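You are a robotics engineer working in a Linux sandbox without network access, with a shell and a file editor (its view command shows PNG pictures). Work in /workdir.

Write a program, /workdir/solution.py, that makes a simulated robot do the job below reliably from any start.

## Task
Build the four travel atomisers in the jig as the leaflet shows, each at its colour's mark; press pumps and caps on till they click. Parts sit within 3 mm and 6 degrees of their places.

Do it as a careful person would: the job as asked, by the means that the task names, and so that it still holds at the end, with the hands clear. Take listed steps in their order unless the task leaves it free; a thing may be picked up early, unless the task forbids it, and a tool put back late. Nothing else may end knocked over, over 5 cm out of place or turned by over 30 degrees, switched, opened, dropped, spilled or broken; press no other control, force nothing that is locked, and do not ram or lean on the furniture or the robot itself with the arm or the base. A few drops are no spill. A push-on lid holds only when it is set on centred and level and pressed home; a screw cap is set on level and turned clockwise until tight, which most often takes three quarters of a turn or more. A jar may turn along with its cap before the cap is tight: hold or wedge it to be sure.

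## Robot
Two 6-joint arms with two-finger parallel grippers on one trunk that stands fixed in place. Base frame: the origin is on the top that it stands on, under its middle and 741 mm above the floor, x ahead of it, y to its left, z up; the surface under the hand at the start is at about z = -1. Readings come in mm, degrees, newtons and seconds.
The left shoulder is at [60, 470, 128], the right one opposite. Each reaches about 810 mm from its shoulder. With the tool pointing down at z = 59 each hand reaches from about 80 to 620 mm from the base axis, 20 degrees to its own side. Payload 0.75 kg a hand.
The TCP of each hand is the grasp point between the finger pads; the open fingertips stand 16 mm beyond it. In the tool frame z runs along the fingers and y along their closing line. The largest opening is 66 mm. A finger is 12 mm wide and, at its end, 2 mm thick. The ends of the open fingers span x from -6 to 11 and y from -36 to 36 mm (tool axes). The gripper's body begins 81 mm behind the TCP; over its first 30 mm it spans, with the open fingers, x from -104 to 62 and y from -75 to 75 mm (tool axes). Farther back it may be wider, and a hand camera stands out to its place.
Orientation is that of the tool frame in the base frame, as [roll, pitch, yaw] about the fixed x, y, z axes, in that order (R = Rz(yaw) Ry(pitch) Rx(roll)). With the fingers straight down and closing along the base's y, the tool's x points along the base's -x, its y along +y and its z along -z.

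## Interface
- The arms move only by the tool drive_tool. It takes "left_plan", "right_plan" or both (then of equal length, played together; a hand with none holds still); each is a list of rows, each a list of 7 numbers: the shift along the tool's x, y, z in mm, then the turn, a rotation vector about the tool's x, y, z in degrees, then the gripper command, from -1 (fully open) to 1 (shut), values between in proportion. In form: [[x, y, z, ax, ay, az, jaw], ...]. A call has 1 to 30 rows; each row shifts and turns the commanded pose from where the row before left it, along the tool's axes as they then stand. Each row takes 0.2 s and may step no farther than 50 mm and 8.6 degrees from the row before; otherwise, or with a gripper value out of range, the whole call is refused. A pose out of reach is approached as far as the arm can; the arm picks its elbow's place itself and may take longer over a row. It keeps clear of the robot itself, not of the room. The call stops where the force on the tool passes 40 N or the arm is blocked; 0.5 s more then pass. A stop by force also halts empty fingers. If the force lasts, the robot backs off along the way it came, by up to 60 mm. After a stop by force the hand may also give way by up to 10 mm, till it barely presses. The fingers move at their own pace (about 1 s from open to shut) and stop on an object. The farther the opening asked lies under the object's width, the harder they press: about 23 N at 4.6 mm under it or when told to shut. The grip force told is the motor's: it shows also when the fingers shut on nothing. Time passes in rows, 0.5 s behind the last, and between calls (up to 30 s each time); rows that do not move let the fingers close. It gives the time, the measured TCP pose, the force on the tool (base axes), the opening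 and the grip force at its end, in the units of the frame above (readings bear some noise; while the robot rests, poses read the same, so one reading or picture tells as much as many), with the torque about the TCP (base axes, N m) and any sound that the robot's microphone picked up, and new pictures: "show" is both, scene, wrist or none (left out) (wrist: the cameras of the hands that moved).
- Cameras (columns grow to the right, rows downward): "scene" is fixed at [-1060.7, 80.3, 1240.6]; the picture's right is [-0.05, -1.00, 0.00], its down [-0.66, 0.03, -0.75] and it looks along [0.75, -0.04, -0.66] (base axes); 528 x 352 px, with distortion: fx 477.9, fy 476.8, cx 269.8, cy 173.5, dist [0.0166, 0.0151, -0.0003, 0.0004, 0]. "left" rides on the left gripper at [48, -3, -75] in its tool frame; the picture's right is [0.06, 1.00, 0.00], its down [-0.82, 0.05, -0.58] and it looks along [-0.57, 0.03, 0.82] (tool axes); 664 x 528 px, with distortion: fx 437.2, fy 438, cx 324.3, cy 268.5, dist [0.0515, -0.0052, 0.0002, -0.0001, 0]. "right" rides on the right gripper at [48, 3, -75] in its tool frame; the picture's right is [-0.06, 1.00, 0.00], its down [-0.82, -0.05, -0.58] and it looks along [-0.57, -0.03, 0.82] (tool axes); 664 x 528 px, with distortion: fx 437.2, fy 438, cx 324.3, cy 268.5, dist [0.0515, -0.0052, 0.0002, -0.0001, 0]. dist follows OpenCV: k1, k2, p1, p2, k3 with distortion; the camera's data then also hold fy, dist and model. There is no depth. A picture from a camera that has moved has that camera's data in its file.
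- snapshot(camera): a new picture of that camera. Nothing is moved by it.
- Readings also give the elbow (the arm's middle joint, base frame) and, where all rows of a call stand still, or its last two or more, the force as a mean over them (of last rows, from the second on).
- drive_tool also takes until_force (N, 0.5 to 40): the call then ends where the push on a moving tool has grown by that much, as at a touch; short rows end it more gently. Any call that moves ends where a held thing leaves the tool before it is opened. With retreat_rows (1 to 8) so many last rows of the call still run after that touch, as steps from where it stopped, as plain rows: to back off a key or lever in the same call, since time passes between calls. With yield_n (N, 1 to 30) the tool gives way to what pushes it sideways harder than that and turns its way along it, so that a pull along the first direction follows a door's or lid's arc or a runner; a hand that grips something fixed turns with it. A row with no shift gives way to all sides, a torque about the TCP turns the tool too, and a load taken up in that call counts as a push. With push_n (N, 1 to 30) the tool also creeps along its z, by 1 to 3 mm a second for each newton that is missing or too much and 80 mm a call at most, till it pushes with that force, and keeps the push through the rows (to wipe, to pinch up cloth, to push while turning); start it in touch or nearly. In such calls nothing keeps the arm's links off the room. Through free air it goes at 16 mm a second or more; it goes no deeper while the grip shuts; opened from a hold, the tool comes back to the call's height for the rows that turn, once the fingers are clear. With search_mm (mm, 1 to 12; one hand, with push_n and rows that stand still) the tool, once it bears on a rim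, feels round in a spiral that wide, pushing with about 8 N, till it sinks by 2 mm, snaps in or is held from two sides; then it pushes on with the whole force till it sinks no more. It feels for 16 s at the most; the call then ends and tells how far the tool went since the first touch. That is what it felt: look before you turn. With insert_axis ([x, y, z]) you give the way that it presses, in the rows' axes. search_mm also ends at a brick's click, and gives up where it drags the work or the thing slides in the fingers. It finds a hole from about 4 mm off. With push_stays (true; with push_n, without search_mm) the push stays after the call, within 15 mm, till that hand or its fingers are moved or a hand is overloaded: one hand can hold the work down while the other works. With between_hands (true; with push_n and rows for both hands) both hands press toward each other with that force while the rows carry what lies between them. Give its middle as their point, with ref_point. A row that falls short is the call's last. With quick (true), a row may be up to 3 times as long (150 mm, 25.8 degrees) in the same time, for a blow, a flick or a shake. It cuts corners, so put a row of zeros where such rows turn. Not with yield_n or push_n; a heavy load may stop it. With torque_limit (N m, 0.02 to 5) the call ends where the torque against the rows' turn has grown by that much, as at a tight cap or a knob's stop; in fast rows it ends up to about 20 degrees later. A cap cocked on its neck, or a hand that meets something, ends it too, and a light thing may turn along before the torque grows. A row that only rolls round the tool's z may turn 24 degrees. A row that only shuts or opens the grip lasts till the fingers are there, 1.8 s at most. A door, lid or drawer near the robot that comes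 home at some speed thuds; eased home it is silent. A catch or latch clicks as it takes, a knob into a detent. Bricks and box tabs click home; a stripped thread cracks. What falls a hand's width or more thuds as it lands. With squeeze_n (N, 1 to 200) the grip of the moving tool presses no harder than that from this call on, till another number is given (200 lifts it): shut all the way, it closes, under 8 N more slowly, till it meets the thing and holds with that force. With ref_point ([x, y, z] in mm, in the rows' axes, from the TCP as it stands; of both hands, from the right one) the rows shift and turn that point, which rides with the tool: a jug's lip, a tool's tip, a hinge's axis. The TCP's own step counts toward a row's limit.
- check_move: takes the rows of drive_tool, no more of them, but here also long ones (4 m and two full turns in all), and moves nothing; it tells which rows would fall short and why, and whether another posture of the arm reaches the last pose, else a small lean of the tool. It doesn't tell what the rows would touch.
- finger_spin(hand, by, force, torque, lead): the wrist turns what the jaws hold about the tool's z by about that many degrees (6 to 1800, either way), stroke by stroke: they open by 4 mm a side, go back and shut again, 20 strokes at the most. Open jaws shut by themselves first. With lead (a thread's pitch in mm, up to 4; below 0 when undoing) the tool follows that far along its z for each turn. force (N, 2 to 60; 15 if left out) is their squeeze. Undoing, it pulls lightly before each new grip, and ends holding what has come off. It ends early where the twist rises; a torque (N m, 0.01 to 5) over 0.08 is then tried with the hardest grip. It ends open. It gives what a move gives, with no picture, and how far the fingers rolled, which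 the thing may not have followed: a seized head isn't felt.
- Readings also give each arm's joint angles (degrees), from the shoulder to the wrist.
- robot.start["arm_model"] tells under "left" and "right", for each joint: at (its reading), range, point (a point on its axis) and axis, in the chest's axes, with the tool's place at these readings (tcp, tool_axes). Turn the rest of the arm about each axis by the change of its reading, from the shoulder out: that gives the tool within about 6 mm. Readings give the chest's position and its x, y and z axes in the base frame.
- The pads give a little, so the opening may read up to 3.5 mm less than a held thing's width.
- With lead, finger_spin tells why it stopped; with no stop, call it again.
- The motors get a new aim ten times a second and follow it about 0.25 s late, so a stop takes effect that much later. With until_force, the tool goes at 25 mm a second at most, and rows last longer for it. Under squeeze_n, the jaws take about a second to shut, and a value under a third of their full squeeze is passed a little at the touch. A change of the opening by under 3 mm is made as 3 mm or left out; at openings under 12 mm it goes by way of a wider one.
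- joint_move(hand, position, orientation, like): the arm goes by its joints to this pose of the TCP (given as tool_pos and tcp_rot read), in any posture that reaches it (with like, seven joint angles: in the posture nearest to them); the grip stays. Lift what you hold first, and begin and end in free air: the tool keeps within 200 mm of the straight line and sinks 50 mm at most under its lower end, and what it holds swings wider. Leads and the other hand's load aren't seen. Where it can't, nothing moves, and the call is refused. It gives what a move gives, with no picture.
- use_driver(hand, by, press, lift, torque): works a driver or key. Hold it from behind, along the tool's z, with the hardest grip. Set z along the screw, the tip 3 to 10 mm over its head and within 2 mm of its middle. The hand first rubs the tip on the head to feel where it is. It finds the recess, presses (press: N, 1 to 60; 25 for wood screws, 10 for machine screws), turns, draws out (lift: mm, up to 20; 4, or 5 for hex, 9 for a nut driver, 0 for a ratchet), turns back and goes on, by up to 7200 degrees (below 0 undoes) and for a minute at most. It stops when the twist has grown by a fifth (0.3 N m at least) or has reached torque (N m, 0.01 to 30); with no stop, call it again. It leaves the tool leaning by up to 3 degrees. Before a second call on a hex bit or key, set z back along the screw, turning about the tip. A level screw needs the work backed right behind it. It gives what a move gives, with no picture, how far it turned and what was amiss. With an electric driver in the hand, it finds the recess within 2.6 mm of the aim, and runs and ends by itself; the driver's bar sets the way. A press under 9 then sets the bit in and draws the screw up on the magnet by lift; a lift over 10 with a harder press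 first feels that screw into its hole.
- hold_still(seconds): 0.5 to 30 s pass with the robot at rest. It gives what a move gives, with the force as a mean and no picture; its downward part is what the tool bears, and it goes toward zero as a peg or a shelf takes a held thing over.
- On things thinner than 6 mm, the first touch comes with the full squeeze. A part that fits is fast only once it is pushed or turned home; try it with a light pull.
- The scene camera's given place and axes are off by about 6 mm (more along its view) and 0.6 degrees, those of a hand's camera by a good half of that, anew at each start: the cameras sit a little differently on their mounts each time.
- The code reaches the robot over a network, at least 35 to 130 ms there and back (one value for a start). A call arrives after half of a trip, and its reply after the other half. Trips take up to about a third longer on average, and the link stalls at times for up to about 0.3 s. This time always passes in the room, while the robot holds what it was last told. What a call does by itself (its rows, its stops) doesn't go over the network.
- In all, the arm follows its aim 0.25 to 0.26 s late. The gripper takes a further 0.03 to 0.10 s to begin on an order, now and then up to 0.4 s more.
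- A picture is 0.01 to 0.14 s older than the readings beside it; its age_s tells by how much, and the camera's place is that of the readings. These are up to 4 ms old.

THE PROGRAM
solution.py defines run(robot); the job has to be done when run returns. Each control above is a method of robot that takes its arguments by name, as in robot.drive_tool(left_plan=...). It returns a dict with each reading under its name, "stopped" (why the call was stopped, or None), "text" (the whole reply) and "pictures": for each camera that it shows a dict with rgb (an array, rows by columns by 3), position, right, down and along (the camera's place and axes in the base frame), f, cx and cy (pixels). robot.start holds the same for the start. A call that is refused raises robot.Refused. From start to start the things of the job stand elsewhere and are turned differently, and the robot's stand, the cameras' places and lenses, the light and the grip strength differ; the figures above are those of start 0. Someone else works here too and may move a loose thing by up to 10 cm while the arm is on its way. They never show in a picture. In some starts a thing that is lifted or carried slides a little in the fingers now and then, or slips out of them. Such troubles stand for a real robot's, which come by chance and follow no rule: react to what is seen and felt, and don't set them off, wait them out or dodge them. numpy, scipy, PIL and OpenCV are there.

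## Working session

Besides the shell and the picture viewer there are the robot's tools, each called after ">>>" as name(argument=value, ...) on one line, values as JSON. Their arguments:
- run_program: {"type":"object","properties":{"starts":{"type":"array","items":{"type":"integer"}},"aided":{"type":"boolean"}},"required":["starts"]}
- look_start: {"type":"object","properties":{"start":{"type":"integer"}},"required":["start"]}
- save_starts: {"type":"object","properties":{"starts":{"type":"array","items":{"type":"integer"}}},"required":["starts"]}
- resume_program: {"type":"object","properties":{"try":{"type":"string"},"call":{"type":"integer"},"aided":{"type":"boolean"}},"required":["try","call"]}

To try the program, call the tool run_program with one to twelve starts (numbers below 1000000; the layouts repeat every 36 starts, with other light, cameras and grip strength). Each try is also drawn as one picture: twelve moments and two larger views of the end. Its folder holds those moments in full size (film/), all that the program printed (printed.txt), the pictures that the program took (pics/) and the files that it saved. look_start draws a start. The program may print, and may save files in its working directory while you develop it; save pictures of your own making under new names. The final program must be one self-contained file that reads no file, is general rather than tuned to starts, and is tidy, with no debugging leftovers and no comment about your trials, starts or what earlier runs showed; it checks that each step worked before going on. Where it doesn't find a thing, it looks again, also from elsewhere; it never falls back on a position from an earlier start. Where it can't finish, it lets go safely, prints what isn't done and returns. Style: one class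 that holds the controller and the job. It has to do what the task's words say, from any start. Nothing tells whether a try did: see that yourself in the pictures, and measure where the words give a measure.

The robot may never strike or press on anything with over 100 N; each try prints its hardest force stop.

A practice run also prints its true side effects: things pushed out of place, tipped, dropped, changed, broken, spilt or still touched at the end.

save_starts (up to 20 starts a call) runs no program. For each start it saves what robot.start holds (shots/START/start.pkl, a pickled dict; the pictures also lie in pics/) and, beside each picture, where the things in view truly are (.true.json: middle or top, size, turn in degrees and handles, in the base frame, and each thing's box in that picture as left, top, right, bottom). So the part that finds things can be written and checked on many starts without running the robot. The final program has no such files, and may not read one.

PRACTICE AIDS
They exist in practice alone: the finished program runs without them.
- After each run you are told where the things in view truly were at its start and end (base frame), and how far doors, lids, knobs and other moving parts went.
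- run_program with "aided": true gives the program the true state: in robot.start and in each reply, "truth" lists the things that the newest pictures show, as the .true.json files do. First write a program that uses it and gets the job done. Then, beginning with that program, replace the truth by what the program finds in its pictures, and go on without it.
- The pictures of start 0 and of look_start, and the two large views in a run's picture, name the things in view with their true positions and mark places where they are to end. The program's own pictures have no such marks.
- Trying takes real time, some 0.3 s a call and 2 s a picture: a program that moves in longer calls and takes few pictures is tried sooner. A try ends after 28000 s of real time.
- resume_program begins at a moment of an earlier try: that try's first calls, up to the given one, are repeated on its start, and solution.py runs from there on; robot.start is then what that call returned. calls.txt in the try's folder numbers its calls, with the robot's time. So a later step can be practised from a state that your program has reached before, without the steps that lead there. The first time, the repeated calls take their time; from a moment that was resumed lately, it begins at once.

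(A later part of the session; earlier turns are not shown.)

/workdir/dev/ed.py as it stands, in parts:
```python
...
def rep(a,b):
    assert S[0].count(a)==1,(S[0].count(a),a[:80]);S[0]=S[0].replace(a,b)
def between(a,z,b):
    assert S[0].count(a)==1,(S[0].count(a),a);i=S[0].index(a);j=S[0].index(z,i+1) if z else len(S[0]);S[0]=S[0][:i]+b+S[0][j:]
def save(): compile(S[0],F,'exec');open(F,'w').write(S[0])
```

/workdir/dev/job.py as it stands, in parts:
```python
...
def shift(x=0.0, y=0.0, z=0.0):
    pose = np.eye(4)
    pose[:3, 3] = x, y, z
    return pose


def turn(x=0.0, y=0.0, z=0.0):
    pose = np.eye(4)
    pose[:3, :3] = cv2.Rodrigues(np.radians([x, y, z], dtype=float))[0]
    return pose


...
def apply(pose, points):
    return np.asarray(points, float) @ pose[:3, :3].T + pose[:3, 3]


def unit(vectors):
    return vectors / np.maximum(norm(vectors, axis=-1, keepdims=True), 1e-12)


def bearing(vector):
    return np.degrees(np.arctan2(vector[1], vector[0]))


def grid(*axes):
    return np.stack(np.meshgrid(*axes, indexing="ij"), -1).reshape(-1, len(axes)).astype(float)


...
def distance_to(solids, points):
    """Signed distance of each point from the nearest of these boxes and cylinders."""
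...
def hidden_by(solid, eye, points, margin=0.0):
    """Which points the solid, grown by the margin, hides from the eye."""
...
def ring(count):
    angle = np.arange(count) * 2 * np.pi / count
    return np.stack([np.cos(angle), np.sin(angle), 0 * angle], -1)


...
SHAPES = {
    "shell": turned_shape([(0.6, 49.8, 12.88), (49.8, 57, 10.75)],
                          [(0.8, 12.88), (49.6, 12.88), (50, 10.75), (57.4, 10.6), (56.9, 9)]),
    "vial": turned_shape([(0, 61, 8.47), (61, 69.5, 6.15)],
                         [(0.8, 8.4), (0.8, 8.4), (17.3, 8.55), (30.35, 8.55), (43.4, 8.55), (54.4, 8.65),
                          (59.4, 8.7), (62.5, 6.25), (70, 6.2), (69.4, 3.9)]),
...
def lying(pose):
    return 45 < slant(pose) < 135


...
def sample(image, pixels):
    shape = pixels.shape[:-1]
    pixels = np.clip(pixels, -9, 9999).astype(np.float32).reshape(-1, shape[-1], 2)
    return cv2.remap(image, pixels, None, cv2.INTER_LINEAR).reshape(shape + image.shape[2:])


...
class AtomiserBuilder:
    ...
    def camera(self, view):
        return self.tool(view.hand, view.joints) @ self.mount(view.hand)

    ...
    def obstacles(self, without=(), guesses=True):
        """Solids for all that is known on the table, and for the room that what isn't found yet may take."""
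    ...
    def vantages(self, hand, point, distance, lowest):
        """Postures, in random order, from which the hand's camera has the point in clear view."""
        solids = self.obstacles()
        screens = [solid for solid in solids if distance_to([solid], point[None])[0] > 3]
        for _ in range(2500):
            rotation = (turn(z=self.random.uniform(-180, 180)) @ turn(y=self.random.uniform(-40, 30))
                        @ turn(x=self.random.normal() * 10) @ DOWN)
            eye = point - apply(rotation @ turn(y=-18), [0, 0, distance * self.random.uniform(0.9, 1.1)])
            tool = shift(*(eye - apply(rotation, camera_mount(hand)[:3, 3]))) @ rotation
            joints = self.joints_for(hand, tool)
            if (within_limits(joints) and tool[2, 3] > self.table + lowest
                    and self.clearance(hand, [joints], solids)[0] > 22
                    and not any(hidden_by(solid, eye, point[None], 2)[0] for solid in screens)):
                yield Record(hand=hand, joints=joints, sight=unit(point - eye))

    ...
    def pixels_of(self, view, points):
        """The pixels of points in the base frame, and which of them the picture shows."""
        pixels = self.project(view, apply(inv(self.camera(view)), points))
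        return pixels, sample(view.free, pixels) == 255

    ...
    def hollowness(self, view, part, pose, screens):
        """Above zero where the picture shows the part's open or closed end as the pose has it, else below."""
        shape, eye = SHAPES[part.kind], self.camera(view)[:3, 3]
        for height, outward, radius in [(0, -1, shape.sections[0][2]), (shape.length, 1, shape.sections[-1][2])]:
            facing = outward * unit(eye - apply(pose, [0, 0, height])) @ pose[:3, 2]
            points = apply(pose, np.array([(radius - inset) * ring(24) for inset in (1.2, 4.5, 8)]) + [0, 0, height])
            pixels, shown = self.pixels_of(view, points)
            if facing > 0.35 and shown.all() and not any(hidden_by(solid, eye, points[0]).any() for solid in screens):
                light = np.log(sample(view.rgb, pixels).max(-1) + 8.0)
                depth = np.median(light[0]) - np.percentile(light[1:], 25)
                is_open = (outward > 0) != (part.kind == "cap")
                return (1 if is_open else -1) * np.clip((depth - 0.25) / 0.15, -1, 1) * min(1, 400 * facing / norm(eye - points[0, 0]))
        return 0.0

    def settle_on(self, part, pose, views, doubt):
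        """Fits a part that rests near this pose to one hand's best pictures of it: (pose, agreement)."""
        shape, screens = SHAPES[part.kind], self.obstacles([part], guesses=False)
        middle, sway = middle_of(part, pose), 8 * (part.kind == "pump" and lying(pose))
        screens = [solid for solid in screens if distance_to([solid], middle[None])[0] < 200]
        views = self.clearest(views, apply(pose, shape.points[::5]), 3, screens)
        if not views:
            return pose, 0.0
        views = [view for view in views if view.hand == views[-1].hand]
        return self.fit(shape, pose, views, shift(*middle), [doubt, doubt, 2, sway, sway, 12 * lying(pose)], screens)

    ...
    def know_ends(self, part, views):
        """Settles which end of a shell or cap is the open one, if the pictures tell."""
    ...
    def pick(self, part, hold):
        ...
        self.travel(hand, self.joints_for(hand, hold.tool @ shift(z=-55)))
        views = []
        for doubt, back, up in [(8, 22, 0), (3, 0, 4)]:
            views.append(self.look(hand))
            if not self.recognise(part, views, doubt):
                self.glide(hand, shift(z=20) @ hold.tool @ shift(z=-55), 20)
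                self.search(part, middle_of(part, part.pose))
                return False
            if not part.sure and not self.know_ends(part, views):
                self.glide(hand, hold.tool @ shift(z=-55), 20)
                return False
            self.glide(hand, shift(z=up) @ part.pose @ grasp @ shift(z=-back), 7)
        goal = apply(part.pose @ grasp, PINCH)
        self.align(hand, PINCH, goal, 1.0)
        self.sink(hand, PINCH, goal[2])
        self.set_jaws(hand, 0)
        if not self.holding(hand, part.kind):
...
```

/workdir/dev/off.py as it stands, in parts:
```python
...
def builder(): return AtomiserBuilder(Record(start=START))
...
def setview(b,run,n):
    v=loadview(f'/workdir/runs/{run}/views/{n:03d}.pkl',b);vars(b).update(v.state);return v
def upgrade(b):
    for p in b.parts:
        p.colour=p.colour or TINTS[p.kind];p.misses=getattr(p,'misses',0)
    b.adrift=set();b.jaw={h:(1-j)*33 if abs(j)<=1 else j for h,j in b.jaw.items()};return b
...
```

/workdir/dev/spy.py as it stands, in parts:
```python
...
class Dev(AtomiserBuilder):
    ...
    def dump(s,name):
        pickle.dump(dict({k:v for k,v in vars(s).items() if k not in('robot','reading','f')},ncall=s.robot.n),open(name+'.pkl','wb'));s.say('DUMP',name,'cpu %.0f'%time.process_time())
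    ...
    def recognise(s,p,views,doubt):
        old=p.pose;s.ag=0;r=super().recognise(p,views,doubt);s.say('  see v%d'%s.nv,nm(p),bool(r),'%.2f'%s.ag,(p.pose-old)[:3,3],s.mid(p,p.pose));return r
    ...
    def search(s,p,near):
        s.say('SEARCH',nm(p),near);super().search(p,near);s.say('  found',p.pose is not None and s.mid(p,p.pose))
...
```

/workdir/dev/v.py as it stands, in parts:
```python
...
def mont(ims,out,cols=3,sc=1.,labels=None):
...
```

```bash
cd /workdir && cat dev/spy.py dev/off.py dev/st.py dev/lg dev/ed.py dev/v.py; cat solution.py; ls runs | tail -30; df -h . | tail -1
```

```text
# logging subclass for development runs
from job import *
import job,pickle,os,time,traceback
np.set_printoptions(linewidth=200,suppress=True,precision=1)
class Spy:
    def __init__(s,robot,e): s.r=robot;s.e=e;s.start=robot.start;s.Refused=robot.Refused;s.n=0
    def __getattr__(s,name):
        def f(**k):
            r=getattr(s.r,name)(**k);s.n+=1
            odd=[l[:170] for l in r['text'].split('\n') if not l.startswith(('left_','right_','chest','time','stops so','head')) and 'joints allow' not in l]
            if odd: s.e.say('  !!',odd)
            return r
        return f
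def nm(p): return ('' if p.kind in TINTS else getattr(p,'colour',''))+' '+p.kind
def tilt(P): return round(np.degrees(np.arccos(np.clip(P[2,2],-1,1))))
class Dev(AtomiserBuilder):
    def __init__(s,robot):
        super().__init__(Spy(robot,s));s.nv=0;os.makedirs('views',exist_ok=True);s.f=open('log.txt','w',buffering=1);s.ref=np.eye(4);s.ag=0
    def say(s,*a): print('%d/%.0f'%(s.robot.n,s.reading['time_s']),*a,file=s.f)
    def look(s,h):
        v=super().look(h);s.nv+=1
        d=dict(vars(v));d['rgb']=cv2.imencode('.jpg',v.rgb,[1,97])[1];d['free']=cv2.imencode('.png',v.free)[1]
        d.update(tag=traceback.extract_stack()[-2].name,truth=s.reading.get('truth'),errors=s.errors,jig=s.jig,state={k:vars(s)[k] for k in('parts','fixtures','stacks','load','marks')})
        pickle.dump(d,open(f'views/{s.nv:03d}.pkl','wb'));return v
    def true(s,p,near):
        c=[t for t in s.reading.get('truth') or [] if t['name'].endswith(nm(p).strip())];c.sort(key=lambda t:norm(np.array(t['centre'])-near))
        return 'T%s/%s'%([int(x) for x in c[0]['centre']],c[0]['tilt']) if c else ''
    def mid(s,p,P):
        m=apply(P,[0,0,SHAPES[p.kind].length/2]);return '%s/%d %s'%(m,tilt(P),s.true(p,m))
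    def dump(s,name):
        pickle.dump(dict({k:v for k,v in vars(s).items() if k not in('robot','reading','f')},ncall=s.robot.n),open(name+'.pkl','wb'));s.say('DUMP',name,'cpu %.0f'%time.process_time())
    def restore(s,path): vars(s).update(pickle.load(open(path,'rb')));s.robot.n=s.ncall
    def fit(s,*a,**k):
        r=super().fit(*a,**k);s.ag=max(s.ag,r[1]);return r
    def recognise(s,p,views,doubt):
        old=p.pose;s.ag=0;r=super().recognise(p,views,doubt);s.say('  see v%d'%s.nv,nm(p),bool(r),'%.2f'%s.ag,(p.pose-old)[:3,3],s.mid(p,p.pose));return r
    def look_in_hand(s,h,*a):
        L=s.load[h];old=L.held;s.ag=0;r=super().look_in_hand(h,*a);s.say('  hand v%d %.2f'%(s.nv,s.ag),to_vector(inv(old)@L.held)[:5],s.opening(h),s.mid(L.part,s.carried(h)));return r
    def plan(s,p,goal):
        a,b=super().plan(p,goal);s.say('PLAN',nm(p),a.hand,a.lean,'cost %.1f %.1f room %.0f %.0f'%(a.cost,b.cost,a.room,b.room),'to',b.place.hole,b.place.pose[:2,3],tilt(b.place.pose),s.joints_for(a.hand,a.tool).astype(int),s.joints_for(a.hand,b.tool).astype(int));return a,b
    def where(s,h):
        L=s.load[h]
        return '%s F%s %s'%(to_vector(inv(s.ref)@s.carried(h))[:5],np.array(s.reading[h+'_wrist_force']).round(),s.true(L.part,s.tool(h)[:3,3])) if L else ''
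    def insert(s,h,place,target):
        s.ref=target;r=super().insert(h,place,target);s.say('  INSERT',bool(r),s.where(h));return r
    def set_down(s,h,target): s.ref=target;return super().set_down(h,target)
    def align(s,h,point,goal,tol):
        n=s.robot.n;super().align(h,point,goal,tol);s.al='align n%d %.1f'%(s.robot.n-n,norm(s.joint_step(h,point,goal)[1][[0,4]]))
    def sink(s,h,*a):
        n=s.robot.n;r=super().sink(h,*a);s.say('    ',vars(s).pop('al',''),'sink n%d %.1f'%(s.robot.n-n,r),s.where(h));return r
    tr=None
    def rise(s,h,p,z):
        if apply(s.tool(h),p)[2]<z-.7: s.say('     PECK')
        super().rise(h,p,z)
    def drive(s,h,*a,**k):
        q0,c0=s.joints(h),inverse(h,s.sent[h]);r=super().drive(h,*a,**k)
        with open('trace.pkl','ab') as f: pickle.dump((s.robot.n,h,[x.name for x in traceback.extract_stack()[-6:-1]],q0,c0,s.joints(h),inverse(h,s.sent[h]),s.drift[h].copy(),len(a[0])),f)
        if s.tr is not None and traceback.extract_stack()[-3].name=='press':
            s.say('     tip',apply(s.tool(h),[PAD_X,0,16])-s.tr[1],'z',s.tool(h)[:2,2]*57.3,'F',np.array(s.reading[h+'_wrist_force']).round(),s.true(s.tr[0],s.tr[1]))
        return r
    def press(s,p,hole):
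        top=p.pose[:3,3].copy();top[2]=s.jig[2,3]-15+BUILD[p.kind].seat+2+SHAPES[p.kind].length;s.tr=p,top
        r=super().press(p,hole);s.tr=None;s.say('  PRESS',p.kind,s.active,r,s.opening(s.active),s.joints(s.active).astype(int),s.true(p,p.pose[:3,3]));return r
    def fill(s,kind,hole):
        try: super().fill(kind,hole);s.dump(f'{kind}{hole}')
        except Setback as e: s.tr=None;s.say('SETBACK',e);s.dump('setback%d'%s.robot.n);raise
    def search(s,p,near):
        s.say('SEARCH',nm(p),near);super().search(p,near);s.say('  found',p.pose is not None and s.mid(p,p.pose))
    def survey(s):
        super().survey();m=np.array([norm(x.misfit) for x in s.jig_sightings]);s.say('SURVEY v%d'%s.nv,'cal %d %.1f %.1f'%(len(m),np.median(m),m.max()),to_vector(s.jig),list(s.fixtures),'missing',[nm(p) for p in s.parts if p.pose is None])
    def prepare(s):
        if s.resume: s.restore('/workdir/runs/'+s.resume+'.pkl');s.recover()
        else: super().prepare();s.dump('ready')
    def review(s):
        s.say('REVIEW');r=super().review();s.say('  review',r);return r
    def abandon(s,h): s.say('CHECK abandon');super().abandon(h)
def main(robot,resume=None,cls=Dev):
    s=cls(robot);s.resume=resume;job.print=lambda *a:s.say('PRINT',*a)
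    try: s.run()
    except Exception: s.say('CRASH',traceback.format_exc()[-900:])
    s.say('END',[sum(p.done for p in st) for st in s.stacks])
# offline helpers
import os,sys,pickle,time,glob,json
from job import *
from v import mont
np.set_printoptions(linewidth=200,suppress=True,precision=2,sign=' ')
def loadlog(path):
    L=pickle.load(open(path,'rb'));b=AtomiserBuilder(Record(start=L[0]['r']));V=[]
    for l in L:
        if l['r'].get('pictures'):
            b.reading=l['r'];V.append(b.make_view(l['h'],l['r']['pictures'][l['h']]))
    return b,V
def dots(im,px,c=(255,0,0),k=1):
    for p in px.reshape(-1,2):
        if abs(p).max()<5000: cv2.circle(im,(int(round((p[0]+.5)*k*16-8)),int(round((p[1]+.5)*k*16-8))),14,c,-1,cv2.LINE_AA,4)
    return im
def masked(v):
    im=v.rgb.copy();cv2.drawContours(im,cv2.findContours(v.free,cv2.RETR_LIST,cv2.CHAIN_APPROX_NONE)[0],-1,(0,255,0));return im
START=pickle.load(open('/workdir/shots/0/start.pkl','rb'))
def loadview(f,b=None):
    d=pickle.load(open(f,'rb'));d['rgb']=cv2.imdecode(d['rgb'],1);d['free']=cv2.imdecode(d['free'],0);v=Record(**d);v.file=f;v.light=np.median(v.rgb[v.free>0][::9].max(1))
    if b is not None: b.errors=v.errors;b.jig=v.jig;b.table=-5 if v.jig is None else v.jig[2,3]-21
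    return v
def views(run): return sorted(glob.glob(f'/workdir/runs/{run}/views/*.pkl'))
def builder(): return AtomiserBuilder(Record(start=START))
def loadrun(r):
    b=builder();V=[loadview(f,b) for f in views(r)];b.views=V
    if os.path.exists(f'/workdir/runs/{r}/recal.pkl'): b.errors,b.jig=pickle.load(open(f'/workdir/runs/{r}/recal.pkl','rb'));b.table=b.jig[2,3]-21
    T={}
    for v in V:
        for t in v.truth or []: T[(t['name'],)+((round(t['centre'][1]/20),) if t['name'] in('glass vial','spray pump') else ())]=t
    return b,V,{k if len(k)>1 else k[0]:t for k,t in T.items()}
RUNS=['022_start%d'%k for k in(1,3,4,12,13,14,15,17,18,19)]
def wire(b,v,im,pose,pts,c=(255,0,0)):
    L=apply(inv(b.camera(v))@pose,pts);L=L[(L[:,2]>30)&(abs(L[:,:2]).max(1)<L[:,2])];return dots(im,b.project(v,L),c)
def restore(path):
    b=builder();vars(b).update(pickle.load(open('/workdir/runs/'+path+'.pkl','rb')));return b
def setview(b,run,n):
    v=loadview(f'/workdir/runs/{run}/views/{n:03d}.pkl',b);vars(b).update(v.state);return v
def upgrade(b):
    for p in b.parts:
        p.colour=p.colour or TINTS[p.kind];p.misses=getattr(p,'misses',0)
    b.adrift=set();b.jaw={h:(1-j)*33 if abs(j)<=1 else j for h,j in b.jaw.items()};return b
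def trace(r):
    f=open(f'/workdir/runs/{r}/trace.pkl','rb');T=[]
    while 1:
        try: T.append(pickle.load(f))
        except EOFError: return T
# summary of a run's logs: python st.py 029
import sys,glob,re,numpy as np
for f in sorted(glob.glob(f'/workdir/runs/{sys.argv[1]}_start*/log.txt'),key=lambda f:int(re.search(r'start(\d+)',f)[1])):
    L=open(f).read().split('\n');print('==',f.split('/')[3],L[-2][:40],'moves',sum('PLAN' in l for l in L),'insertfail',sum('INSERT False' in l for l in L),'pecks',sum('PECK' in l for l in L),'pressfail',sum(bool(re.search('PRESS.*False',l)) for l in L));n=0;k=0
    for i,l in enumerate(L):
        if 'PLAN' in l: k=0;kind=' '.join(l.split('cost')[0].split()[2:])
        m=re.search(r'hand v\d+ ([\d.]+) \[(.*?)\]',l);show=False
        if m:
            d=np.array(m[2].split(),float);k+=1
            if (float(m[1])<.5 or k<=2 and (abs(d[2])>3.5 or abs(d[4])>7 or abs(d[0])>5)) and len(sys.argv)>2: show=True;l=l[:75]+f' #{k} '+kind
        if re.search(r'PRINT Setback|SEARCH|found|CRASH|Error|missing \[\'|see .* False|CHECK',l) or '!!' in l and 'snap' not in l: show=True
        if show and n<9: print('  ',re.sub(' +',' ',l)[:140]);n+=1
#!/bin/sh
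awk -F/ -v a=$2 -v b=$3 '$1>=a && $1<=b' /workdir/runs/$1/log.txt | sed 's/  */ /g; s/\[ /[/g; s/ \]/]/g; s/^\([0-9]*\)\/[0-9]*/\1/' | cut -c1-${4:-130}
# tiny editing helpers
F='/workdir/dev/job.py'
S=[open(F).read()]
def rep(a,b):
    assert S[0].count(a)==1,(S[0].count(a),a[:80]);S[0]=S[0].replace(a,b)
def between(a,z,b):
    assert S[0].count(a)==1,(S[0].count(a),a);i=S[0].index(a);j=S[0].index(z,i+1) if z else len(S[0]);S[0]=S[0][:i]+b+S[0][j:]
def save(): compile(S[0],F,'exec');open(F,'w').write(S[0])
import sys, cv2, numpy as np, pickle
def mont(ims,out,cols=3,sc=1.,labels=None):
    o=[]
    for i,im in enumerate(ims):
        im=np.ascontiguousarray(im[:,:,::-1]) if im.ndim==3 else cv2.cvtColor(im,cv2.COLOR_GRAY2BGR)
        im=cv2.resize(im,None,fx=sc,fy=sc,interpolation=cv2.INTER_AREA if sc<1 else cv2.INTER_CUBIC)
        cv2.putText(im,str(labels[i] if labels is not None else i),(3,14),0,.5,(0,0,255),1);o.append(im)
    H=max(i.shape[0] for i in o);W=max(i.shape[1] for i in o)
    o=[np.pad(i,((0,H-i.shape[0]),(0,W-i.shape[1]),(0,0))) for i in o]
    while len(o)%cols:o.append(o[0]*0)
    cv2.imwrite(out,np.vstack([np.hstack(o[i:i+cols]) for i in range(0,len(o),cols)]))
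def plot(ys,title='',W=620,H=200,xs=None):
    im=np.full((H,W,3),255,np.uint8);lo=min(map(np.min,ys));hi=max(map(np.max,ys))+1e-9
    for y,c in zip(ys,[(0,0,255),(255,0,0),(0,160,0),(0,0,0)]):
        x=np.arange(len(y))/(len(y)-1) if xs is None else (xs-xs.min())/np.ptp(xs)
        p=np.c_[10+x*(W-20),H-8-(np.array(y)-lo)/(hi-lo)*(H-30)].astype(np.int32)
        if xs is None: cv2.polylines(im,[p],False,c,1)
        for a in p: cv2.circle(im,tuple(map(int,a)),2,c,-1)
    cv2.putText(im,'%s [%.2f..%.2f]'%(title,lo,hi),(40,14),0,.5,(0,0,0),1);im[-1]=0;im[:,-1]=0;return im
import sys; sys.path.insert(0,'/workdir/dev')
from spy import *
def run(robot): main(robot)
026_start2
026_start3
026_start4
026_start6
027_start0
028_start0
029_start0
029_start1
029_start10
029_start11
029_start13
029_start2
029_start4
029_start5
029_start6
029_start7
029_start8
029_start9
030_start14
030_start15
030_start16
030_start17
030_start18
030_start19
030_start20
030_start21
030_start22
030_start23
030_start24
030_start25
/dev/vda        252G  6.2G   76G   8% /
```

```bash
cd /workdir/dev && cat > e1.py <<'E'
from ed import *
rep("""        for height, outward, radius in [(0, -1, shape.sections[0][2]), (shape.length, 1, shape.sections[-1][2])]:
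""","""        top_radius = shape.radius if part.kind == "cap" else shape.sections[-1][2]
        for height, outward, radius in [(0, -1, shape.radius), (shape.length, 1, top_radius)]:
""")
rep("""        screens = [solid for solid in solids if distance_to([solid], point[None])[0] > 3]
""","""        screens = [solid for solid in solids if distance_to([solid], point[None])[0] > (24 if solid.round else 3)]
""")
save()
E
python e1.py; cd ..; grep -n "pink cap" runs/030_start14/log.txt | cut -c1-170 | head -20; python - <<'E'
import pickle
d=pickle.load(open('/workdir/runs/030_start14/views/200.pkl','rb'))
for t in d['truth'][:6]: print(t)
E
```

```text
197:603/799   see v118 pink cap True 0.68 [ 0.1 -1.6 -1.4] [ 203.7 -234.     9.3]/90 T[205, -231, 10]/90
198:603/799 PLAN pink cap right -45 cost 3.3 1.5 room 8 30 to None [ 155. -180.] 0 [  61   31   99   -2   94 -168] [ 82  30  96 -14  95 -15]
199:606/805   see v119 pink cap True 0.72 [ 0.4 -0.5  0.4] [ 204.1 -234.5    9.8]/90 T[205, -231, 10]/90
200:608/808   see v120 pink cap True 0.67 [0.3 0.6 0.5] [ 204.4 -233.9   10.3]/90 T[205, -231, 10]/90
205:630/835   see v123 pink cap True 0.66 [-0.7  1.2  0.1] [ 151.3 -181.9   18.9]/0 T[152, -179, 19]/180
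206:630/835 PLAN pink cap right 18 cost 0.0 0.2 room 31 24 to 0 [316.1  28.1] 0 [ 72  -7 140   0  28   0] [63 30 72  0 58  0]
207:633/840   see v124 pink cap True 0.76 [ 1.5  2.5 -1.1] [ 152.8 -179.4   17.8]/0 T[152, -179, 19]/180
208:635/842   see v125 pink cap True 0.75 [-0.2 -0.4  0.7] [ 152.7 -179.8   18.5]/0 T[152, -179, 19]/180
290:975/1151   see v165 pink cap True 0.72 [-0.4 -0.7 -0.7] [152.5 147.8  19.4]/0 T[148, 147, 19]/180
384:1245/1492 PLAN pink cap left 10 cost 0.0 0.1 room 32 31 to 0 [316.1  28.1] 0 [ 74   2 127  -3  41   4] [ 59  26  77   0  66 -12]
385:1248/1501   see v204 pink cap True 0.74 [-2.1 -4.5 -0.7] [150.4 143.4  18.7]/0 T[148, 147, 19]/180
386:1250/1504   see v205 pink cap True 0.71 [-0.1 -0.   0.2] [150.3 143.3  19. ]/0 T[148, 147, 19]/180
478:1604/1838   see v250 pink cap True 0.70 [ 0.1  0.2 -1.8] [184.4 -11.6  19. ]/0 T[183, -7, 19]/180
479:1604/1838 PLAN pink cap right 18 cost 0.2 0.2 room 31 15 to 0 [316.1  28.1] 0 [ 75  20 102   0  38   0] [63 30 72  0 58  0]
480:1608/1851   see v251 pink cap True 0.80 [ 1.   4.2 -0.9] [185.4  -7.5  18.1]/0 T[183, -7, 19]/180
481:1610/1854   see v252 pink cap True 0.78 [-0.2 -0.5  0.8] [185.1  -8.   18.9]/0 T[183, -7, 19]/180
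573:1997/2185   see v297 pink cap True 0.77 [-0.   0.3 -1.2] [198.1  28.1  18.8]/0 
{'name': 'pink shell', 'centre': [314.0, 31.0, 32.0], 'size': [26.0, 26.0, 58.0], 'yaw': 146.0, 'tilt': 0, 'foot_top_z': [3.0, 61.0]}
{'name': 'glass vial', 'centre': [314.0, 31.0, 41.0], 'size': [17.0, 17.0, 70.0], 'yaw': -152.0, 'tilt': 0, 'foot_top_z': [6.0, 76.0]}
{'name': 'gold shell', 'centre': [314.0, -23.0, 32.0], 'size': [26.0, 26.0, 58.0], 'yaw': 71.0, 'tilt': 0, 'foot_top_z': [3.0, 61.0]}
{'name': 'glass vial', 'centre': [314.0, -23.0, 41.0], 'size': [17.0, 17.0, 70.0], 'yaw': -132.0, 'tilt': 0, 'foot_top_z': [6.0, 76.0]}
{'name': 'teal shell', 'centre': [314.0, -77.0, 32.0], 'size': [26.0, 26.0, 58.0], 'yaw': 4.0, 'tilt': 0, 'foot_top_z': [3.0, 61.0]}
{'name': 'glass vial', 'centre': [314.0, -77.0, 41.0], 'size': [17.0, 17.0, 70.0], 'yaw': -131.0, 'tilt': 0, 'foot_top_z': [6.0, 76.0]}
```

```bash
cd /workdir/dev && cat > t17.py <<'E'
# dataset of cap / shell ends
from off import *
import re
D=[]
for run in sorted(os.path.basename(p) for p in glob.glob('/workdir/runs/029_*')+glob.glob('/workdir/runs/030_*')):
    b=builder()
    for l in open(f'/workdir/runs/{run}/log.txt'):
        m=re.search(r'see v(\d+) (\w+) (cap|shell) True',l)
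        if not m: continue
        n=int(m[1])
        try: v2=setview(b,run,n+1)
        except FileNotFoundError: continue
        p=[p for p in b.parts if p.kind==m[3] and p.colour==m[2]][0];pose=p.pose
        v=setview(b,run,n);upgrade(b)
        p=[p for p in b.parts if p.kind==m[3] and p.colour==m[2]][0]
        if pose is None:
            if not b.recognise(p,[v],3): continue
            pose=p.pose
        if run=='030_start14' and m[2]=='pink' and m[3]=='cap': pose=pose@shift(z=44)@turn(x=180)
        shape=SHAPES[p.kind];eye=b.camera(v)[:3,3]
        for height,outward in [(0,-1),(shape.length,1)]:
            facing=outward*unit(eye-apply(pose,[0,0,height]))@pose[:3,2]
            if facing>.2:
                e=apply(inv(pose),eye);P=pose@turn(z=bearing(e))
                pts=apply(P,grid(np.arange(-16,16.1,.5),np.arange(-16,16.1,.5),[height])).reshape(65,65,3)
                px,sh=b.pixels_of(v,pts)
                D.append(dict(run=run,n=n,kind=p.kind,col=p.colour,tag=v.tag,open=(outward>0)!=(p.kind=='cap'),facing=facing,lying=lying(pose),im=sample(v.rgb,px),sh=sh,h=b.hollowness(v,p,pose,b.obstacles([p],False)),dist=norm(eye-pts[32,32])))
pickle.dump(D,open('ends.pkl','wb'))
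for k in('cap','shell'):
  for ly in(0,1):
    for o in (0,1):
        h=np.array([d['h'] for d in D if d['kind']==k and d['lying']==ly and d['open']==o])
        if len(h): print(k,'lying',ly,'open',o,len(h),'wrong',(h<-.1).sum(),'zero',(h==0).sum(),'weak',((h>0)&(h<.5)).sum(),np.sort(h)[:6])
E
python t17.py
```

```text
cap lying 0 open 0 365 wrong 10 zero 34 weak 8 [-1.   -1.   -1.   -0.99 -0.86 -0.36]
cap lying 0 open 1 10 wrong 1 zero 0 weak 1 [-1.    0.15  0.72  0.79  0.96  1.  ]
cap lying 1 open 0 243 wrong 2 zero 129 weak 1 [-1. -1.  0.  0.  0.  0.]
cap lying 1 open 1 66 wrong 0 zero 4 weak 1 [ 0.    0.    0.    0.    0.08  0.59]
shell lying 0 open 0 3 wrong 3 zero 0 weak 0 [-1.   -1.   -0.21]
shell lying 0 open 1 289 wrong 0 zero 0 weak 0 [ 1.  1.  1.  1.  1.  1.]
shell lying 1 open 0 1 wrong 0 zero 1 weak 0 [ 0.]
shell lying 1 open 1 3 wrong 0 zero 0 weak 0 [ 1.  1.  1.]
```

```bash
cd /workdir/dev && cat > t18.py <<'E'
from off import *
D=pickle.load(open('ends.pkl','rb'))
W=[d for d in D if d['h']<.5 and d['h']!=0]
print([(d['run'],d['n'],d['tag'],int(d['open']),round(d['facing'],2)) for d in W])
import random;random.seed(1)
G=random.sample([d for d in D if d['kind']=='cap' and d['open'] and d['h']>.5],14)+random.sample([d for d in D if d['kind']=='cap' and not d['open'] and d['lying'] and d['h']>.5],14)
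A=W+G
mont([d['im'] for d in A],'/workdir/dev/o.png',11,1.6,['%s%s %.1f'%('O' if d['open'] else 'C','L' if d['lying'] else 'U',d['h']) for d in A])
E
python t18.py
```

```text
[('029_start11', 147, 'pick', 0, np.float64(0.87)), ('029_start11', 148, 'pick', 0, np.float64(0.82)), ('029_start11', 163, 'pick', 0, np.float64(0.87)), ('029_start11', 164, 'pick', 0, np.float64(0.82)), ('029_start13', 124, 'pick', 0, np.float64(0.85)), ('029_start13', 167, 'pick', 0, np.float64(0.83)), ('029_start2', 119, 'place', 0, np.float64(0.9)), ('029_start2', 138, 'pick', 0, np.float64(0.81)), ('029_start5', 123, 'pick', 0, np.float64(0.82)), ('029_start6', 153, 'pick', 0, np.float64(0.78)), ('029_start8', 121, 'pick', 0, np.float64(0.79)), ('030_start14', 120, 'pick', 1, np.float64(0.89)), ('030_start14', 123, 'place', 1, np.float64(0.84)), ('030_start14', 204, 'pick', 1, np.float64(0.84)), ('030_start15', 151, 'place', 0, np.float64(0.38)), ('030_start15', 162, 'place', 0, np.float64(0.78)), ('030_start17', 54, 'pick', 0, np.float64(1.0)), ('030_start17', 55, 'pick', 0, np.float64(0.77)), ('030_start17', 56, 'pick', 0, np.float64(0.78)), ('030_start20', 190, 'pick', 0, np.float64(0.95)), ('030_start20', 191, 'pick', 0, np.float64(0.91)), ('030_start20', 207, 'pick', 0, np.float64(0.81)), ('030_start20', 225, 'pick', 0, np.float64(0.81)), ('030_start21', 132, 'pick', 0, np.float64(0.82)), ('030_start21', 148, 'pick', 0, np.float64(0.82)), ('030_start24', 125, 'look_at', 0, np.float64(0.76)), ('030_start24', 126, 'look_at', 0, np.float64(0.76)), ('030_start24', 160, 'look_at', 0, np.float64(0.59))]
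```

View /workdir/dev/o.png

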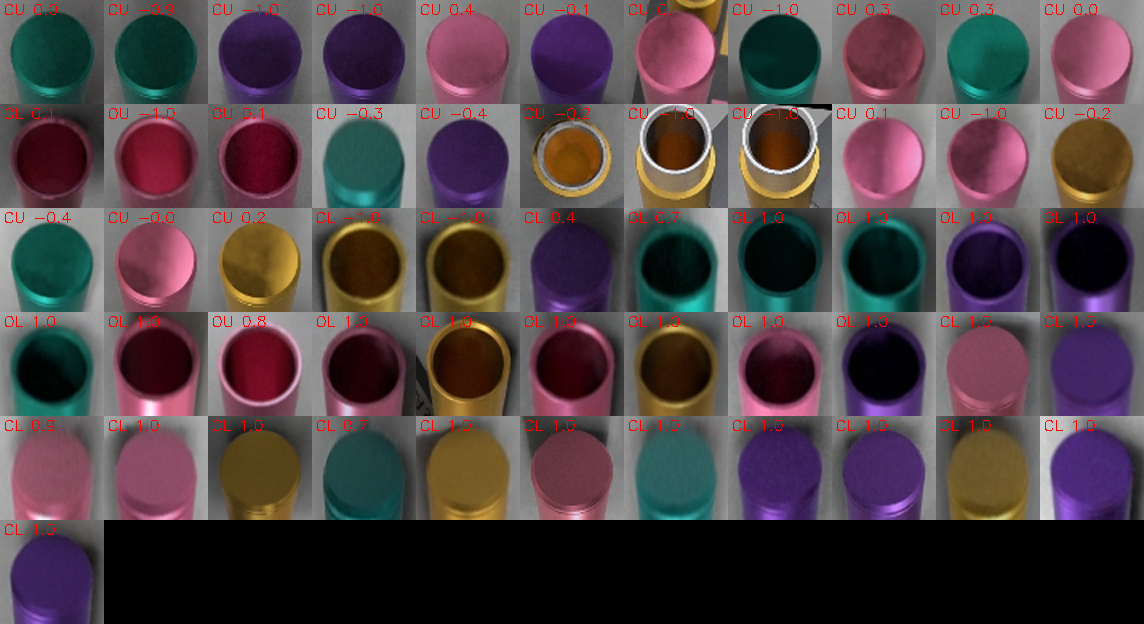

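```bash
cd /workdir/dev && cat > t18.py <<'E'
from off import *
D=pickle.load(open('ends.pkl','rb'))
for d in D:
    if (d['run'],d['n']) in [('030_start24',125),('030_start24',126)]: d['open']=True
D=[d for d in D if d['kind']=='cap' and d['facing']>.35 and d['h']!=0]
def feat(d,mode,c,ro,ri,pc):
    im=d['im'].astype(np.float32)
    f=lambda r:np.log({'max':lambda x:x.max(-1),'min':lambda x:x.min(-1),'mean':lambda x:x.mean(-1),'med':lambda x:np.median(x,-1),'geo':lambda x:np.exp(np.log(x+c).mean(-1))-c}[mode](sample(im,(32+2*r*ring(24)[:,:2])[None])[0])+c)
    return np.percentile(f(ro)-np.min([f(r) for r in ri],0),pc)
R=[]
for mode in('max','min','mean','med','geo'):
 for c in (4,8,16):
  for ro in (11.4,11.8,12.1):
   for ri in([9.5],[8.5,5]):
    for pc in (25,50):
        x=np.array([feat(d,mode,c,ro,ri,pc) for d in D]);o=np.array([d['open'] for d in D])
        R.append(((np.sort(x[o])[:3].mean()-np.sort(x[~o])[-3:].mean())/x[~o].std(),mode,c,ro,ri,pc,np.sort(x[o])[[0,1,2,10]],np.sort(x[~o])[[-20,-3,-2,-1]]))
for r in sorted(R,key=lambda r:-r[0])[:12]: print(*r)
E
python t18.py
```

```text
9.274446 med 4 11.4 [8.5, 5] 50 [ 0.5   0.59  0.71  1.01] [ 0.08  0.17  0.2   0.22]
8.406524 med 8 11.4 [8.5, 5] 50 [ 0.46  0.52  0.63  0.91] [ 0.07  0.16  0.19  0.21]
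6.6776476 med 16 11.4 [8.5, 5] 50 [ 0.37  0.4   0.5   0.74] [ 0.06  0.15  0.18  0.18]
6.1211457 geo 4 11.4 [8.5, 5] 50 [ 0.42  0.54  0.74  1.01] [ 0.11  0.25  0.25  0.28]
4.9057903 geo 8 11.4 [8.5, 5] 50 [ 0.38  0.4   0.6   0.85] [ 0.1   0.23  0.23  0.25]
4.4802322 min 4 11.4 [8.5, 5] 50 [ 0.7   0.83  0.98  1.25] [ 0.28  0.4   0.43  0.44]
3.9724605 geo 16 11.4 [8.5, 5] 50 [ 0.31  0.32  0.44  0.67] [ 0.08  0.19  0.2   0.2 ]
3.357593 min 8 11.4 [8.5, 5] 50 [ 0.58  0.68  0.69  0.92] [ 0.25  0.35  0.36  0.41]
3.3465896 mean 4 11.4 [8.5, 5] 50 [ 0.25  0.42  0.42  0.78] [ 0.08  0.19  0.22  0.25]
2.8724277 mean 8 11.4 [8.5, 5] 50 [ 0.23  0.36  0.38  0.72] [ 0.08  0.18  0.2   0.23]
2.456961 mean 16 11.4 [8.5, 5] 50 [ 0.21  0.3   0.32  0.61] [ 0.07  0.17  0.18  0.2 ]
1.7690086 min 16 11.4 [8.5, 5] 50 [ 0.42  0.42  0.44  0.61] [ 0.2   0.27  0.31  0.35]
```

```bash
cd /workdir/dev && cat > e1.py <<'E'
from ed import *
between("""        top_radius = shape.radius if""","""    def settle_on""",'''        for height, outward, rim in [(0, -1, 11.4), (shape.length, 1, 11.4 if part.kind == "cap" else 9.7)]:
            facing = outward * unit(eye - apply(pose, [0, 0, height])) @ pose[:3, 2]
            points = apply(pose, np.array([(rim - inset) * ring(24) for inset in (0, 2.9, 6.4)]) + [0, 0, height])
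            pixels, shown = self.pixels_of(view, points)
            if facing > 0.35 and shown.all() and not any(hidden_by(solid, eye, points[0]).any() for solid in screens):
                light = np.log(np.median(sample(view.rgb, pixels), -1) + 4.0)
                darkening = np.median(light[0] - light[1:].min(0))
                is_open = (outward > 0) != (part.kind == "cap")
                weight = min(1, 400 * facing / norm(eye - points[0, 0]))
                return (weight if is_open else -weight) * np.clip((darkening - 0.36) / 0.18, -1, 1)
        return 0.0

''')
rep("if not part.sure and not self.know_ends(part, views):","if not self.know_ends(part, views):")
save()
E
python e1.py; python t17.py; ./lg 030_start17 120 260 150
```

```text
cap lying 0 open 0 365 wrong 0 zero 34 weak 0 [ 0.  0.  0.  0.  0.  0.]
cap lying 0 open 1 10 wrong 0 zero 0 weak 0 [ 0.79  1.    1.    1.    1.    1.  ]
cap lying 1 open 0 243 wrong 2 zero 129 weak 0 [-1. -1.  0.  0.  0.  0.]
cap lying 1 open 1 66 wrong 0 zero 4 weak 0 [ 0.    0.    0.    0.    0.71  0.9 ]
shell lying 0 open 0 3 wrong 3 zero 0 weak 0 [-1. -1. -1.]
shell lying 0 open 1 289 wrong 0 zero 0 weak 0 [ 1.  1.  1.  1.  1.  1.]
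shell lying 1 open 0 1 wrong 0 zero 1 weak 0 [ 0.]
shell lying 1 open 1 3 wrong 0 zero 0 weak 0 [ 1.  1.  1.]
120 sink n1 0.7 [-0.1 0.8 9.2 10.4 1.5] F[-0. 1. 4.] T[166, 2, 44]/11
122 sink n1 -0.8 [0.1 -0.1 1.2 0.5 0.1] F[-1. 6. 4.] T[170, 3, 36]/1
122 INSERT True [0.1 -0.1 1.2 0.5 0.1] F[-1. 6. 4.] T[170, 3, 36]/1
126 see v48 purple shell True 0.85 [0.5 0.6 -0.2] [166.9 2.1 32.]/0 T[170, 4, 35]/0
126 DUMP shell3 cpu 41
126 PLAN teal shell left 10 cost 0.0 0.0 room 41 16 to 2 [161.7 55.3] 0 [86 -19 146 2 41 0] [75 13 106 2 49 0]
128 see v49 teal shell True 0.72 [-1. 0.8 0.1] [68.6 236.3 27.1]/0 T[71, 238, 29]/0
130 see v50 teal shell True 0.79 [-0. 0.3 0.7] [68.6 236.6 27.8]/0 T[71, 238, 29]/0
135 align n1 0.9 sink n3 0.3 
138 hand v51 0.81 [-0.3 -0.3 -0. -0.6 0.2] 24.8 [68.6 237.4 52.4]/1 T[71, 238, 53]/0
142 hand v52 0.75 [0. 0. 0. -0.1 -0.1] 24.8 [162.1 55.9 72.]/0 T[165, 57, 74]/1
146 align n1 0.5 sink n2 0.9 [-0.5 2.7 14.9 10. 0.9] F[-3. 13. 3.] T[163, 57, 49]/11
150 sink n3 0.7 [-1.5 0.3 9.2 10.2 1.5] F[-1. 13. 4.] T[161, 56, 43]/11
152 sink n1 -1.1 [-1.9 -0.3 0.9 0. 0.8] F[-2. 11. -0.] T[165, 58, 35]/2
152 INSERT True [-1.9 -0.3 0.9 0. 0.8] F[-2. 11. -0.] T[165, 58, 35]/2
156 see v53 teal shell True 0.90 [0.4 0.7 0.3] [162.2 56. 32.4]/0 T[165, 58, 35]/0
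156 DUMP shell2 cpu 42
156 PLAN gold shell left -15 cost 0.3 0.3 room 14 16 to 1 [157.2 109.1] 0 [64 -16 146 -3 63 -17] [73 20 96 2 76 0]
158 see v54 gold shell True 0.88 [0.2 -0.6 0.8] [142.9 337.7 25.8]/0 T[144, 339, 29]/0
159 PLAN gold shell left 130 cost 1.6 1.3 room 10 14 to None [302.5 172.5] 90 [95 8 142 -25 74 -16] [37 27 100 34 79 -138]
162 see v55 gold shell True 0.71 [-2.8 -1.7 -4.1] [140.1 336. 21.7]/180 T[144, 339, 29]/0
164 see v56 gold shell True 0.69 [0.8 1. -1.8] [140.9 337.1 19.9]/180 T[144, 339, 29]/0
170 align n2 0.4 sink n3 0.9 
173 hand v57 0.66 [0.5 -0. 0.8 0.5 -0.6] 24.5 [141.5 335.6 43.9]/179 T[144, 338, 53]/1
177 hand v58 0.68 [-0.7 0. 1.4 0.1 0.7] 24.5 [274.2 161.9 36.]/91 T[282, 166, 40]/89
187 sink n9 13.6 [2.4 1.9 5.1 -0.8 -2.] F[-8. 9. 13.] T[279, 165, 12]/90
191 see v59 gold shell True 0.75 [0. -0.5 1.] [270.7 161.1 9.]/90 T[278, 165, 13]/90
191 PLAN gold shell left 55 cost 1.0 1.5 room 13 31 to None [275. 195.] 0 [75 15 119 -41 54 -57] [69 33 92 -30 98 148]
195 see v60 gold shell True 0.57 [0.6 -1. 0.5] [271.3 160.1 9.5]/90 T[278, 165, 13]/90
197 see v61 gold shell False 0.47 [0. 0. 0.] [271.3 160.1 9.5]/90 T[278, 165, 13]/90
198 SEARCH gold shell [271.3 160.1 9.5]
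202 found [276.4 162.1 8.3]/90 T[278, 165, 13]/90
204 see v64 gold shell True 0.91 [-0. 0.5 0.9] [276.4 162.5 9.2]/90 T[278, 165, 13]/90
204 PLAN gold shell left -55 cost 1.2 3.9 room 13 14 to None [290. 150.] 0 [37 27 98 30 77 -137] [28 12 132 86 50 42]
206 see v65 gold shell True 0.86 [0.8 -0. 0.1] [277.2 162.6 9.4]/90 T[278, 165, 13]/90
208 see v66 gold shell True 0.81 [-0.3 0.2 -0.3] [276.9 162.7 9.1]/90 T[278, 165, 13]/90
215 align n3 1.2 sink n3 0.0 
218 hand v67 0.71 [-0.1 -0.3 -0.7 -0.4 -1.] 24.5 [277.5 160. 33.6]/91 T[279, 162, 37]/90
222 hand v68 0.87 [-0.1 0.1 -0.3 0.2 -0.3] 24.5 [291. 148.4 49.3]/0 T[292, 150, 54]/1
230 sink n7 13.9 [-4.6 -1. -2.1 1.1 0.9] F[-9. 6. 12.] T[292, 147, 29]/0
234 see v69 gold shell True 0.78 [0.8 -0.4 -0.3] [291.1 144.9 23.8]/0 T[291, 147, 29]/0
234 PLAN gold shell left 18 cost 0.2 0.0 room 37 15 to 1 [157.2 109.1] 0 [53 6 120 2 34 0] [73 1 125 2 34 0]
238 see v70 gold shell True 0.82 [-1. -0.8 0.1] [290.1 144.1 23.9]/0 T[291, 147, 29]/0
240 see v71 gold shell True 0.75 [-0.2 -0.1 0.] [289.9 144. 23.9]/0 T[291, 147, 29]/0
249 align n5 0.8 sink n3 0.7 
252 hand v72 0.80 [-1.4 -0.2 0.2 -0.4 0.7] 24.8 [289.2 143.4 47.9]/1 T[291, 146, 52]/0
256 hand v73 0.70 [-0.1 -0. 0.1 0. 0.] 24.8 [156.8 109.7 70.5]/0 T[160, 112, 73]/1
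```

```bash
cd /workdir/dev && cat t16.py; python - <<'E'
import pickle,collections
A=pickle.load(open('allt.pkl','rb'))
c=collections.Counter()
for k in (A.values() if isinstance(A,dict) else A):
    for t in (k.values() if isinstance(k,dict) else k):
        if isinstance(t,dict): c[t['name'].split()[-1],t.get('tilt')]+=1
print(c)
E
python t16.py 030 | tail -60
```

```text
from off import *
import re
b=builder();rows=[]
for run in sorted(glob.glob('/workdir/runs/029_start*/')+glob.glob('/workdir/runs/030_start*/')):
    r=run.split('/')[-2];T=trace(r);L=open(run+'log.txt').read().split('\n');st=0
    for i,l in enumerate(L):
        if 'PLAN' in l:
            m=re.search(r'PLAN  pump (\w+) (\S+) .* to (\d) ',l);st=0
            if m: hand,lean,hole=m[1],int(m[2]),int(m[3]);st=1
        m=re.search(r'^(\d+)/\d+ +hand v(\d+)',l)
        if st==1 and m and 'sink' in L[i-1] and 'sink' in L[i+1]:
            st=0;n0=int(m[1]);n1=int(L[i+1].split('/')[0]);gap=float(re.search(r'sink n\d+ (\S+)',L[i+1])[1])
            v=setview(b,r,int(m[2]));ld=b.load[hand];held=ld.held@to_pose(np.r_[np.array(re.search(r'\[(.*?)\]',l)[1].split(),float),0])
            mouth=apply(b.seat('pump',hole).pose,[0,0,59]);R=turn(z=bearing(mouth-shoulder(hand)))[:3,:3];pt=apply(held,[0,0,54])
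            P=[(apply(b.tool(hand,q),pt)-mouth)@R for n,h,s,q0,c0,q1,c1,dr,k in T if n0<n<=n1 and s[-3]=='sink' for q in(q0,q1)]
            if not P: continue
            P=np.array(P);j=np.argmax(P[:,2]<1) if (P[:,2]<1).any() else -1
            rows.append((r,hand[0],lean,gap,P[0],P[j],P[-1],(b.stacks[hole][-1].pose[:3,3]-apply(b.jig,[0,HOLE_Y[hole],0]))@R))
for ok in(1,0):
  for run in('029','030'):
    X=[x for x in rows if (x[3]<2.8)==ok and x[0][:3]==run];A=np.array([np.r_[x[4],x[5],x[6],x[7][:2]] for x in X]);print('ok' if ok else 'FAIL',run,len(X),A.mean(0).round(1),A.std(0).round(1))
    if not ok:
        for x in X: print('  ',*x[:4],*[a.round(1) for a in x[4:7]],x[7][:2].round(1))
print(sorted(round(float(norm(x[5][:2])),1) for x in rows if x[3]<2.8))
print(sorted(x[3] for x in rows))
Counter({('shell', 0): 142, ('cap', 90): 141, ('vial', 0): 140, ('pump', 0): 128, ('holder', 0): 17, ('leaflet', 0): 5})
ok 029 37 [ 0.4 -0.1  4.5 -0.1 -0.1 -1.  -0.4 -0.1 -5.6  0.3  0.7] [ 0.4  0.4  1.6  0.6  0.5  1.2  0.8  0.6  0.9  0.6  0.6]
ok 030 32 [ 0.4  0.1  4.7  0.2  0.2 -0.5  0.3  0.2 -4.7  0.6  0.4] [ 0.4  0.3  1.3  0.9  0.8  1.1  1.   0.8  0.4  0.7  0.5]
FAIL 029 4 [  0.4   0.1  20.6   0.3   0.3   9.1   1.1   0.4   8.1   0.3   0.3] [  0.3   0.3  15.3   0.9   0.6  16.2   0.7   0.3  16.8   1.    0.9]
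   029_start0 r 30 42.7 [ 0.8 -0.1 37.3] [  1.7   0.   37.2] [  1.7   0.   37.2] [ 1.4  0.1]
   029_start1 r 10 4.3 [ 0.1 -0.2  5. ] [ 0.2 -0.  -0.2] [ 0.7  0.1 -1.2] [ 0.8  0.2]
   029_start6 r 20 3.2 [  0.5   0.1  34.5] [-0.6 -0.   0.5] [ 0.1  0.7 -2.2] [ 0.6  1.7]
   029_start7 l 30 4.2 [ 0.2  0.6  5.7] [-0.1  1.4 -1.1] [ 1.8  0.6 -1.4] [-1.4 -0.8]
FAIL 030 18 [ 8.4 -4.1  5.   8.5 -4.1  0.1  9.4 -4.2 -0.2  0.4  0.5] [ 32.9  17.2   1.5  32.7  17.2   0.6  33.1  17.    0.6   0.6   0.5]
   030_start14 r 25 4.7 [ 0.1 -0.1  7.6] [ 0.4  0.8 -0.5] [ 1.1 -0.2 -0.8] [ 1.1  0.7]
   030_start14 r 18 5.1 [ 0.9 -0.1  6. ] [-0.  -0.9 -0.6] [ 1.3 -1.1 -0.4] [ 0.2  0.8]
   030_start16 r 10 5.4 [ 0.4  0.3  6.1] [ 0.7  1.6  0.6] [ 2.   0.6 -0.1] [-0.2  0.1]
   030_start17 r 25 5.8 [-0.1  0.5  3.5] [ 0.9  0.8  0.2] [ 1.9  0.9  0.3] [ 1.1 -0.7]
   030_start18 r 25 5.5 [ 0.7  0.   3.5] [ 0.7  0.3  0. ] [ 1.1  0.2  0. ] [ 1.   0.6]
   030_start18 r 18 4.4 [ 0.3  0.6  4.3] [-0.   0.4 -1.1] [ 0.2  0.3 -1.1] [-0.2  1. ]
   030_start19 r 10 6.0 [ 0.3  0.1  3.4] [-0.   0.2  0.7] [ 0.1  0.2  0.5] [ 0.7  0.8]
   030_start19 r 0 6.7 [ 0.3  0.7  4.2] [ 1.7 -0.1  1.3] [ 1.7 -0.1  1.3] [ 0.3  0.5]
   030_start20 l 32 4.7 [144.2 -75.1   6.1] [143.5 -75.1  -0.7] [145.9 -74.4  -0.8] [-1.1  0. ]
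   030_start20 r 45 5.1 [ 0.2  0.5  4.2] [ 0.7  0.8 -0.3] [ 1.2 -0.2 -0.4] [ 0.8  0.8]
   030_start21 r 10 5.0 [ 0.8 -0.2  8.3] [ 1.8 -0.2 -0.1] [ 3.6  0.1 -0.5] [ 0.8  0.4]
   030_start21 r 10 6.4 [ 1.4  0.1  5.1] [ 0.8 -0.2  0.9] [ 0.8 -0.2  0.9] [-0.1  0.6]
   030_start22 r 10 4.5 [ 0.5 -0.7  5.4] [ 1.  -0.4 -0.5] [ 1.5 -0.3 -1. ] [ 0.7  0.6]
   030_start22 r 10 5.2 [ 0.8  0.   3.4] [ 0.8 -0.1  0.7] [ 0.7 -0.2 -0.2] [ 0.   0.8]
   030_start23 r 25 5.9 [ 0.  -0.3  2.4] [-0.2 -0.6  0.3] [ 0.5 -0.1  0.4] [ 0.5  0. ]
   030_start23 r 18 5.1 [ 0.   0.5  3.9] [ 0.6  0.1  0.1] [ 0.9  0.2 -0.5] [ 1.1  0. ]
   030_start25 r 32 5.4 [-0.2 -0.4  6. ] [ 0.1 -0.2 -0. ] [ 1.1 -0.3 -0.1] [ 0.8  1. ]
   030_start25 r 25 4.6 [-0.1  0.3  5.8] [ 0.4 -0.2  0.4] [ 3.7 -0.  -0.9] [ 0.1  1.4]
[0.1, 0.1, 0.1, 0.1, 0.2, 0.2, 0.2, 0.3, 0.3, 0.3, 0.3, 0.3, 0.3, 0.4, 0.4, 0.4, 0.4, 0.4, 0.5, 0.5, 0.5, 0.5, 0.5, 0.5, 0.5, 0.5, 0.5, 0.5, 0.6, 0.6, 0.6, 0.6, 0.6, 0.6, 0.7, 0.7, 0.7, 0.7, 0.7, 0.7, 0.8, 0.8, 0.8, 0.9, 0.9, 0.9, 0.9, 0.9, 1.0, 1.0, 1.0, 1.0, 1.1, 1.1, 1.1, 1.1, 1.1, 1.1, 1.2, 1.2, 1.2, 1.2, 1.4, 1.4, 1.4, 1.8, 1.9, 2.6, 4.1]
[-2.7, -2.2, -1.2, -1.1, -0.9, -0.9, -0.8, -0.8, -0.7, -0.6, -0.4, -0.3, -0.3, -0.2, -0.2, -0.1, -0.0, 0.1, 0.1, 0.1, 0.2, 0.2, 0.2, 0.2, 0.2, 0.2, 0.3, 0.3, 0.4, 0.4, 0.4, 0.4, 0.4, 0.5, 0.5, 0.6, 0.6, 0.6, 0.6, 0.6, 0.6, 0.6, 0.7, 0.7, 0.7, 0.7, 0.7, 0.8, 0.8, 0.8, 0.8, 0.8, 0.9, 0.9, 0.9, 0.9, 0.9, 1.0, 1.0, 1.1, 1.1, 1.1, 1.1, 1.2, 1.3, 1.4, 1.4, 1.5, 1.8, 3.2, 4.2, 4.3, 4.4, 4.5, 4.6, 4.7, 4.7, 5.0, 5.1, 5.1, 5.1, 5.2, 5.4, 5.4, 5.5, 5.8, 5.9, 6.0, 6.4, 6.7, 42.7]
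```

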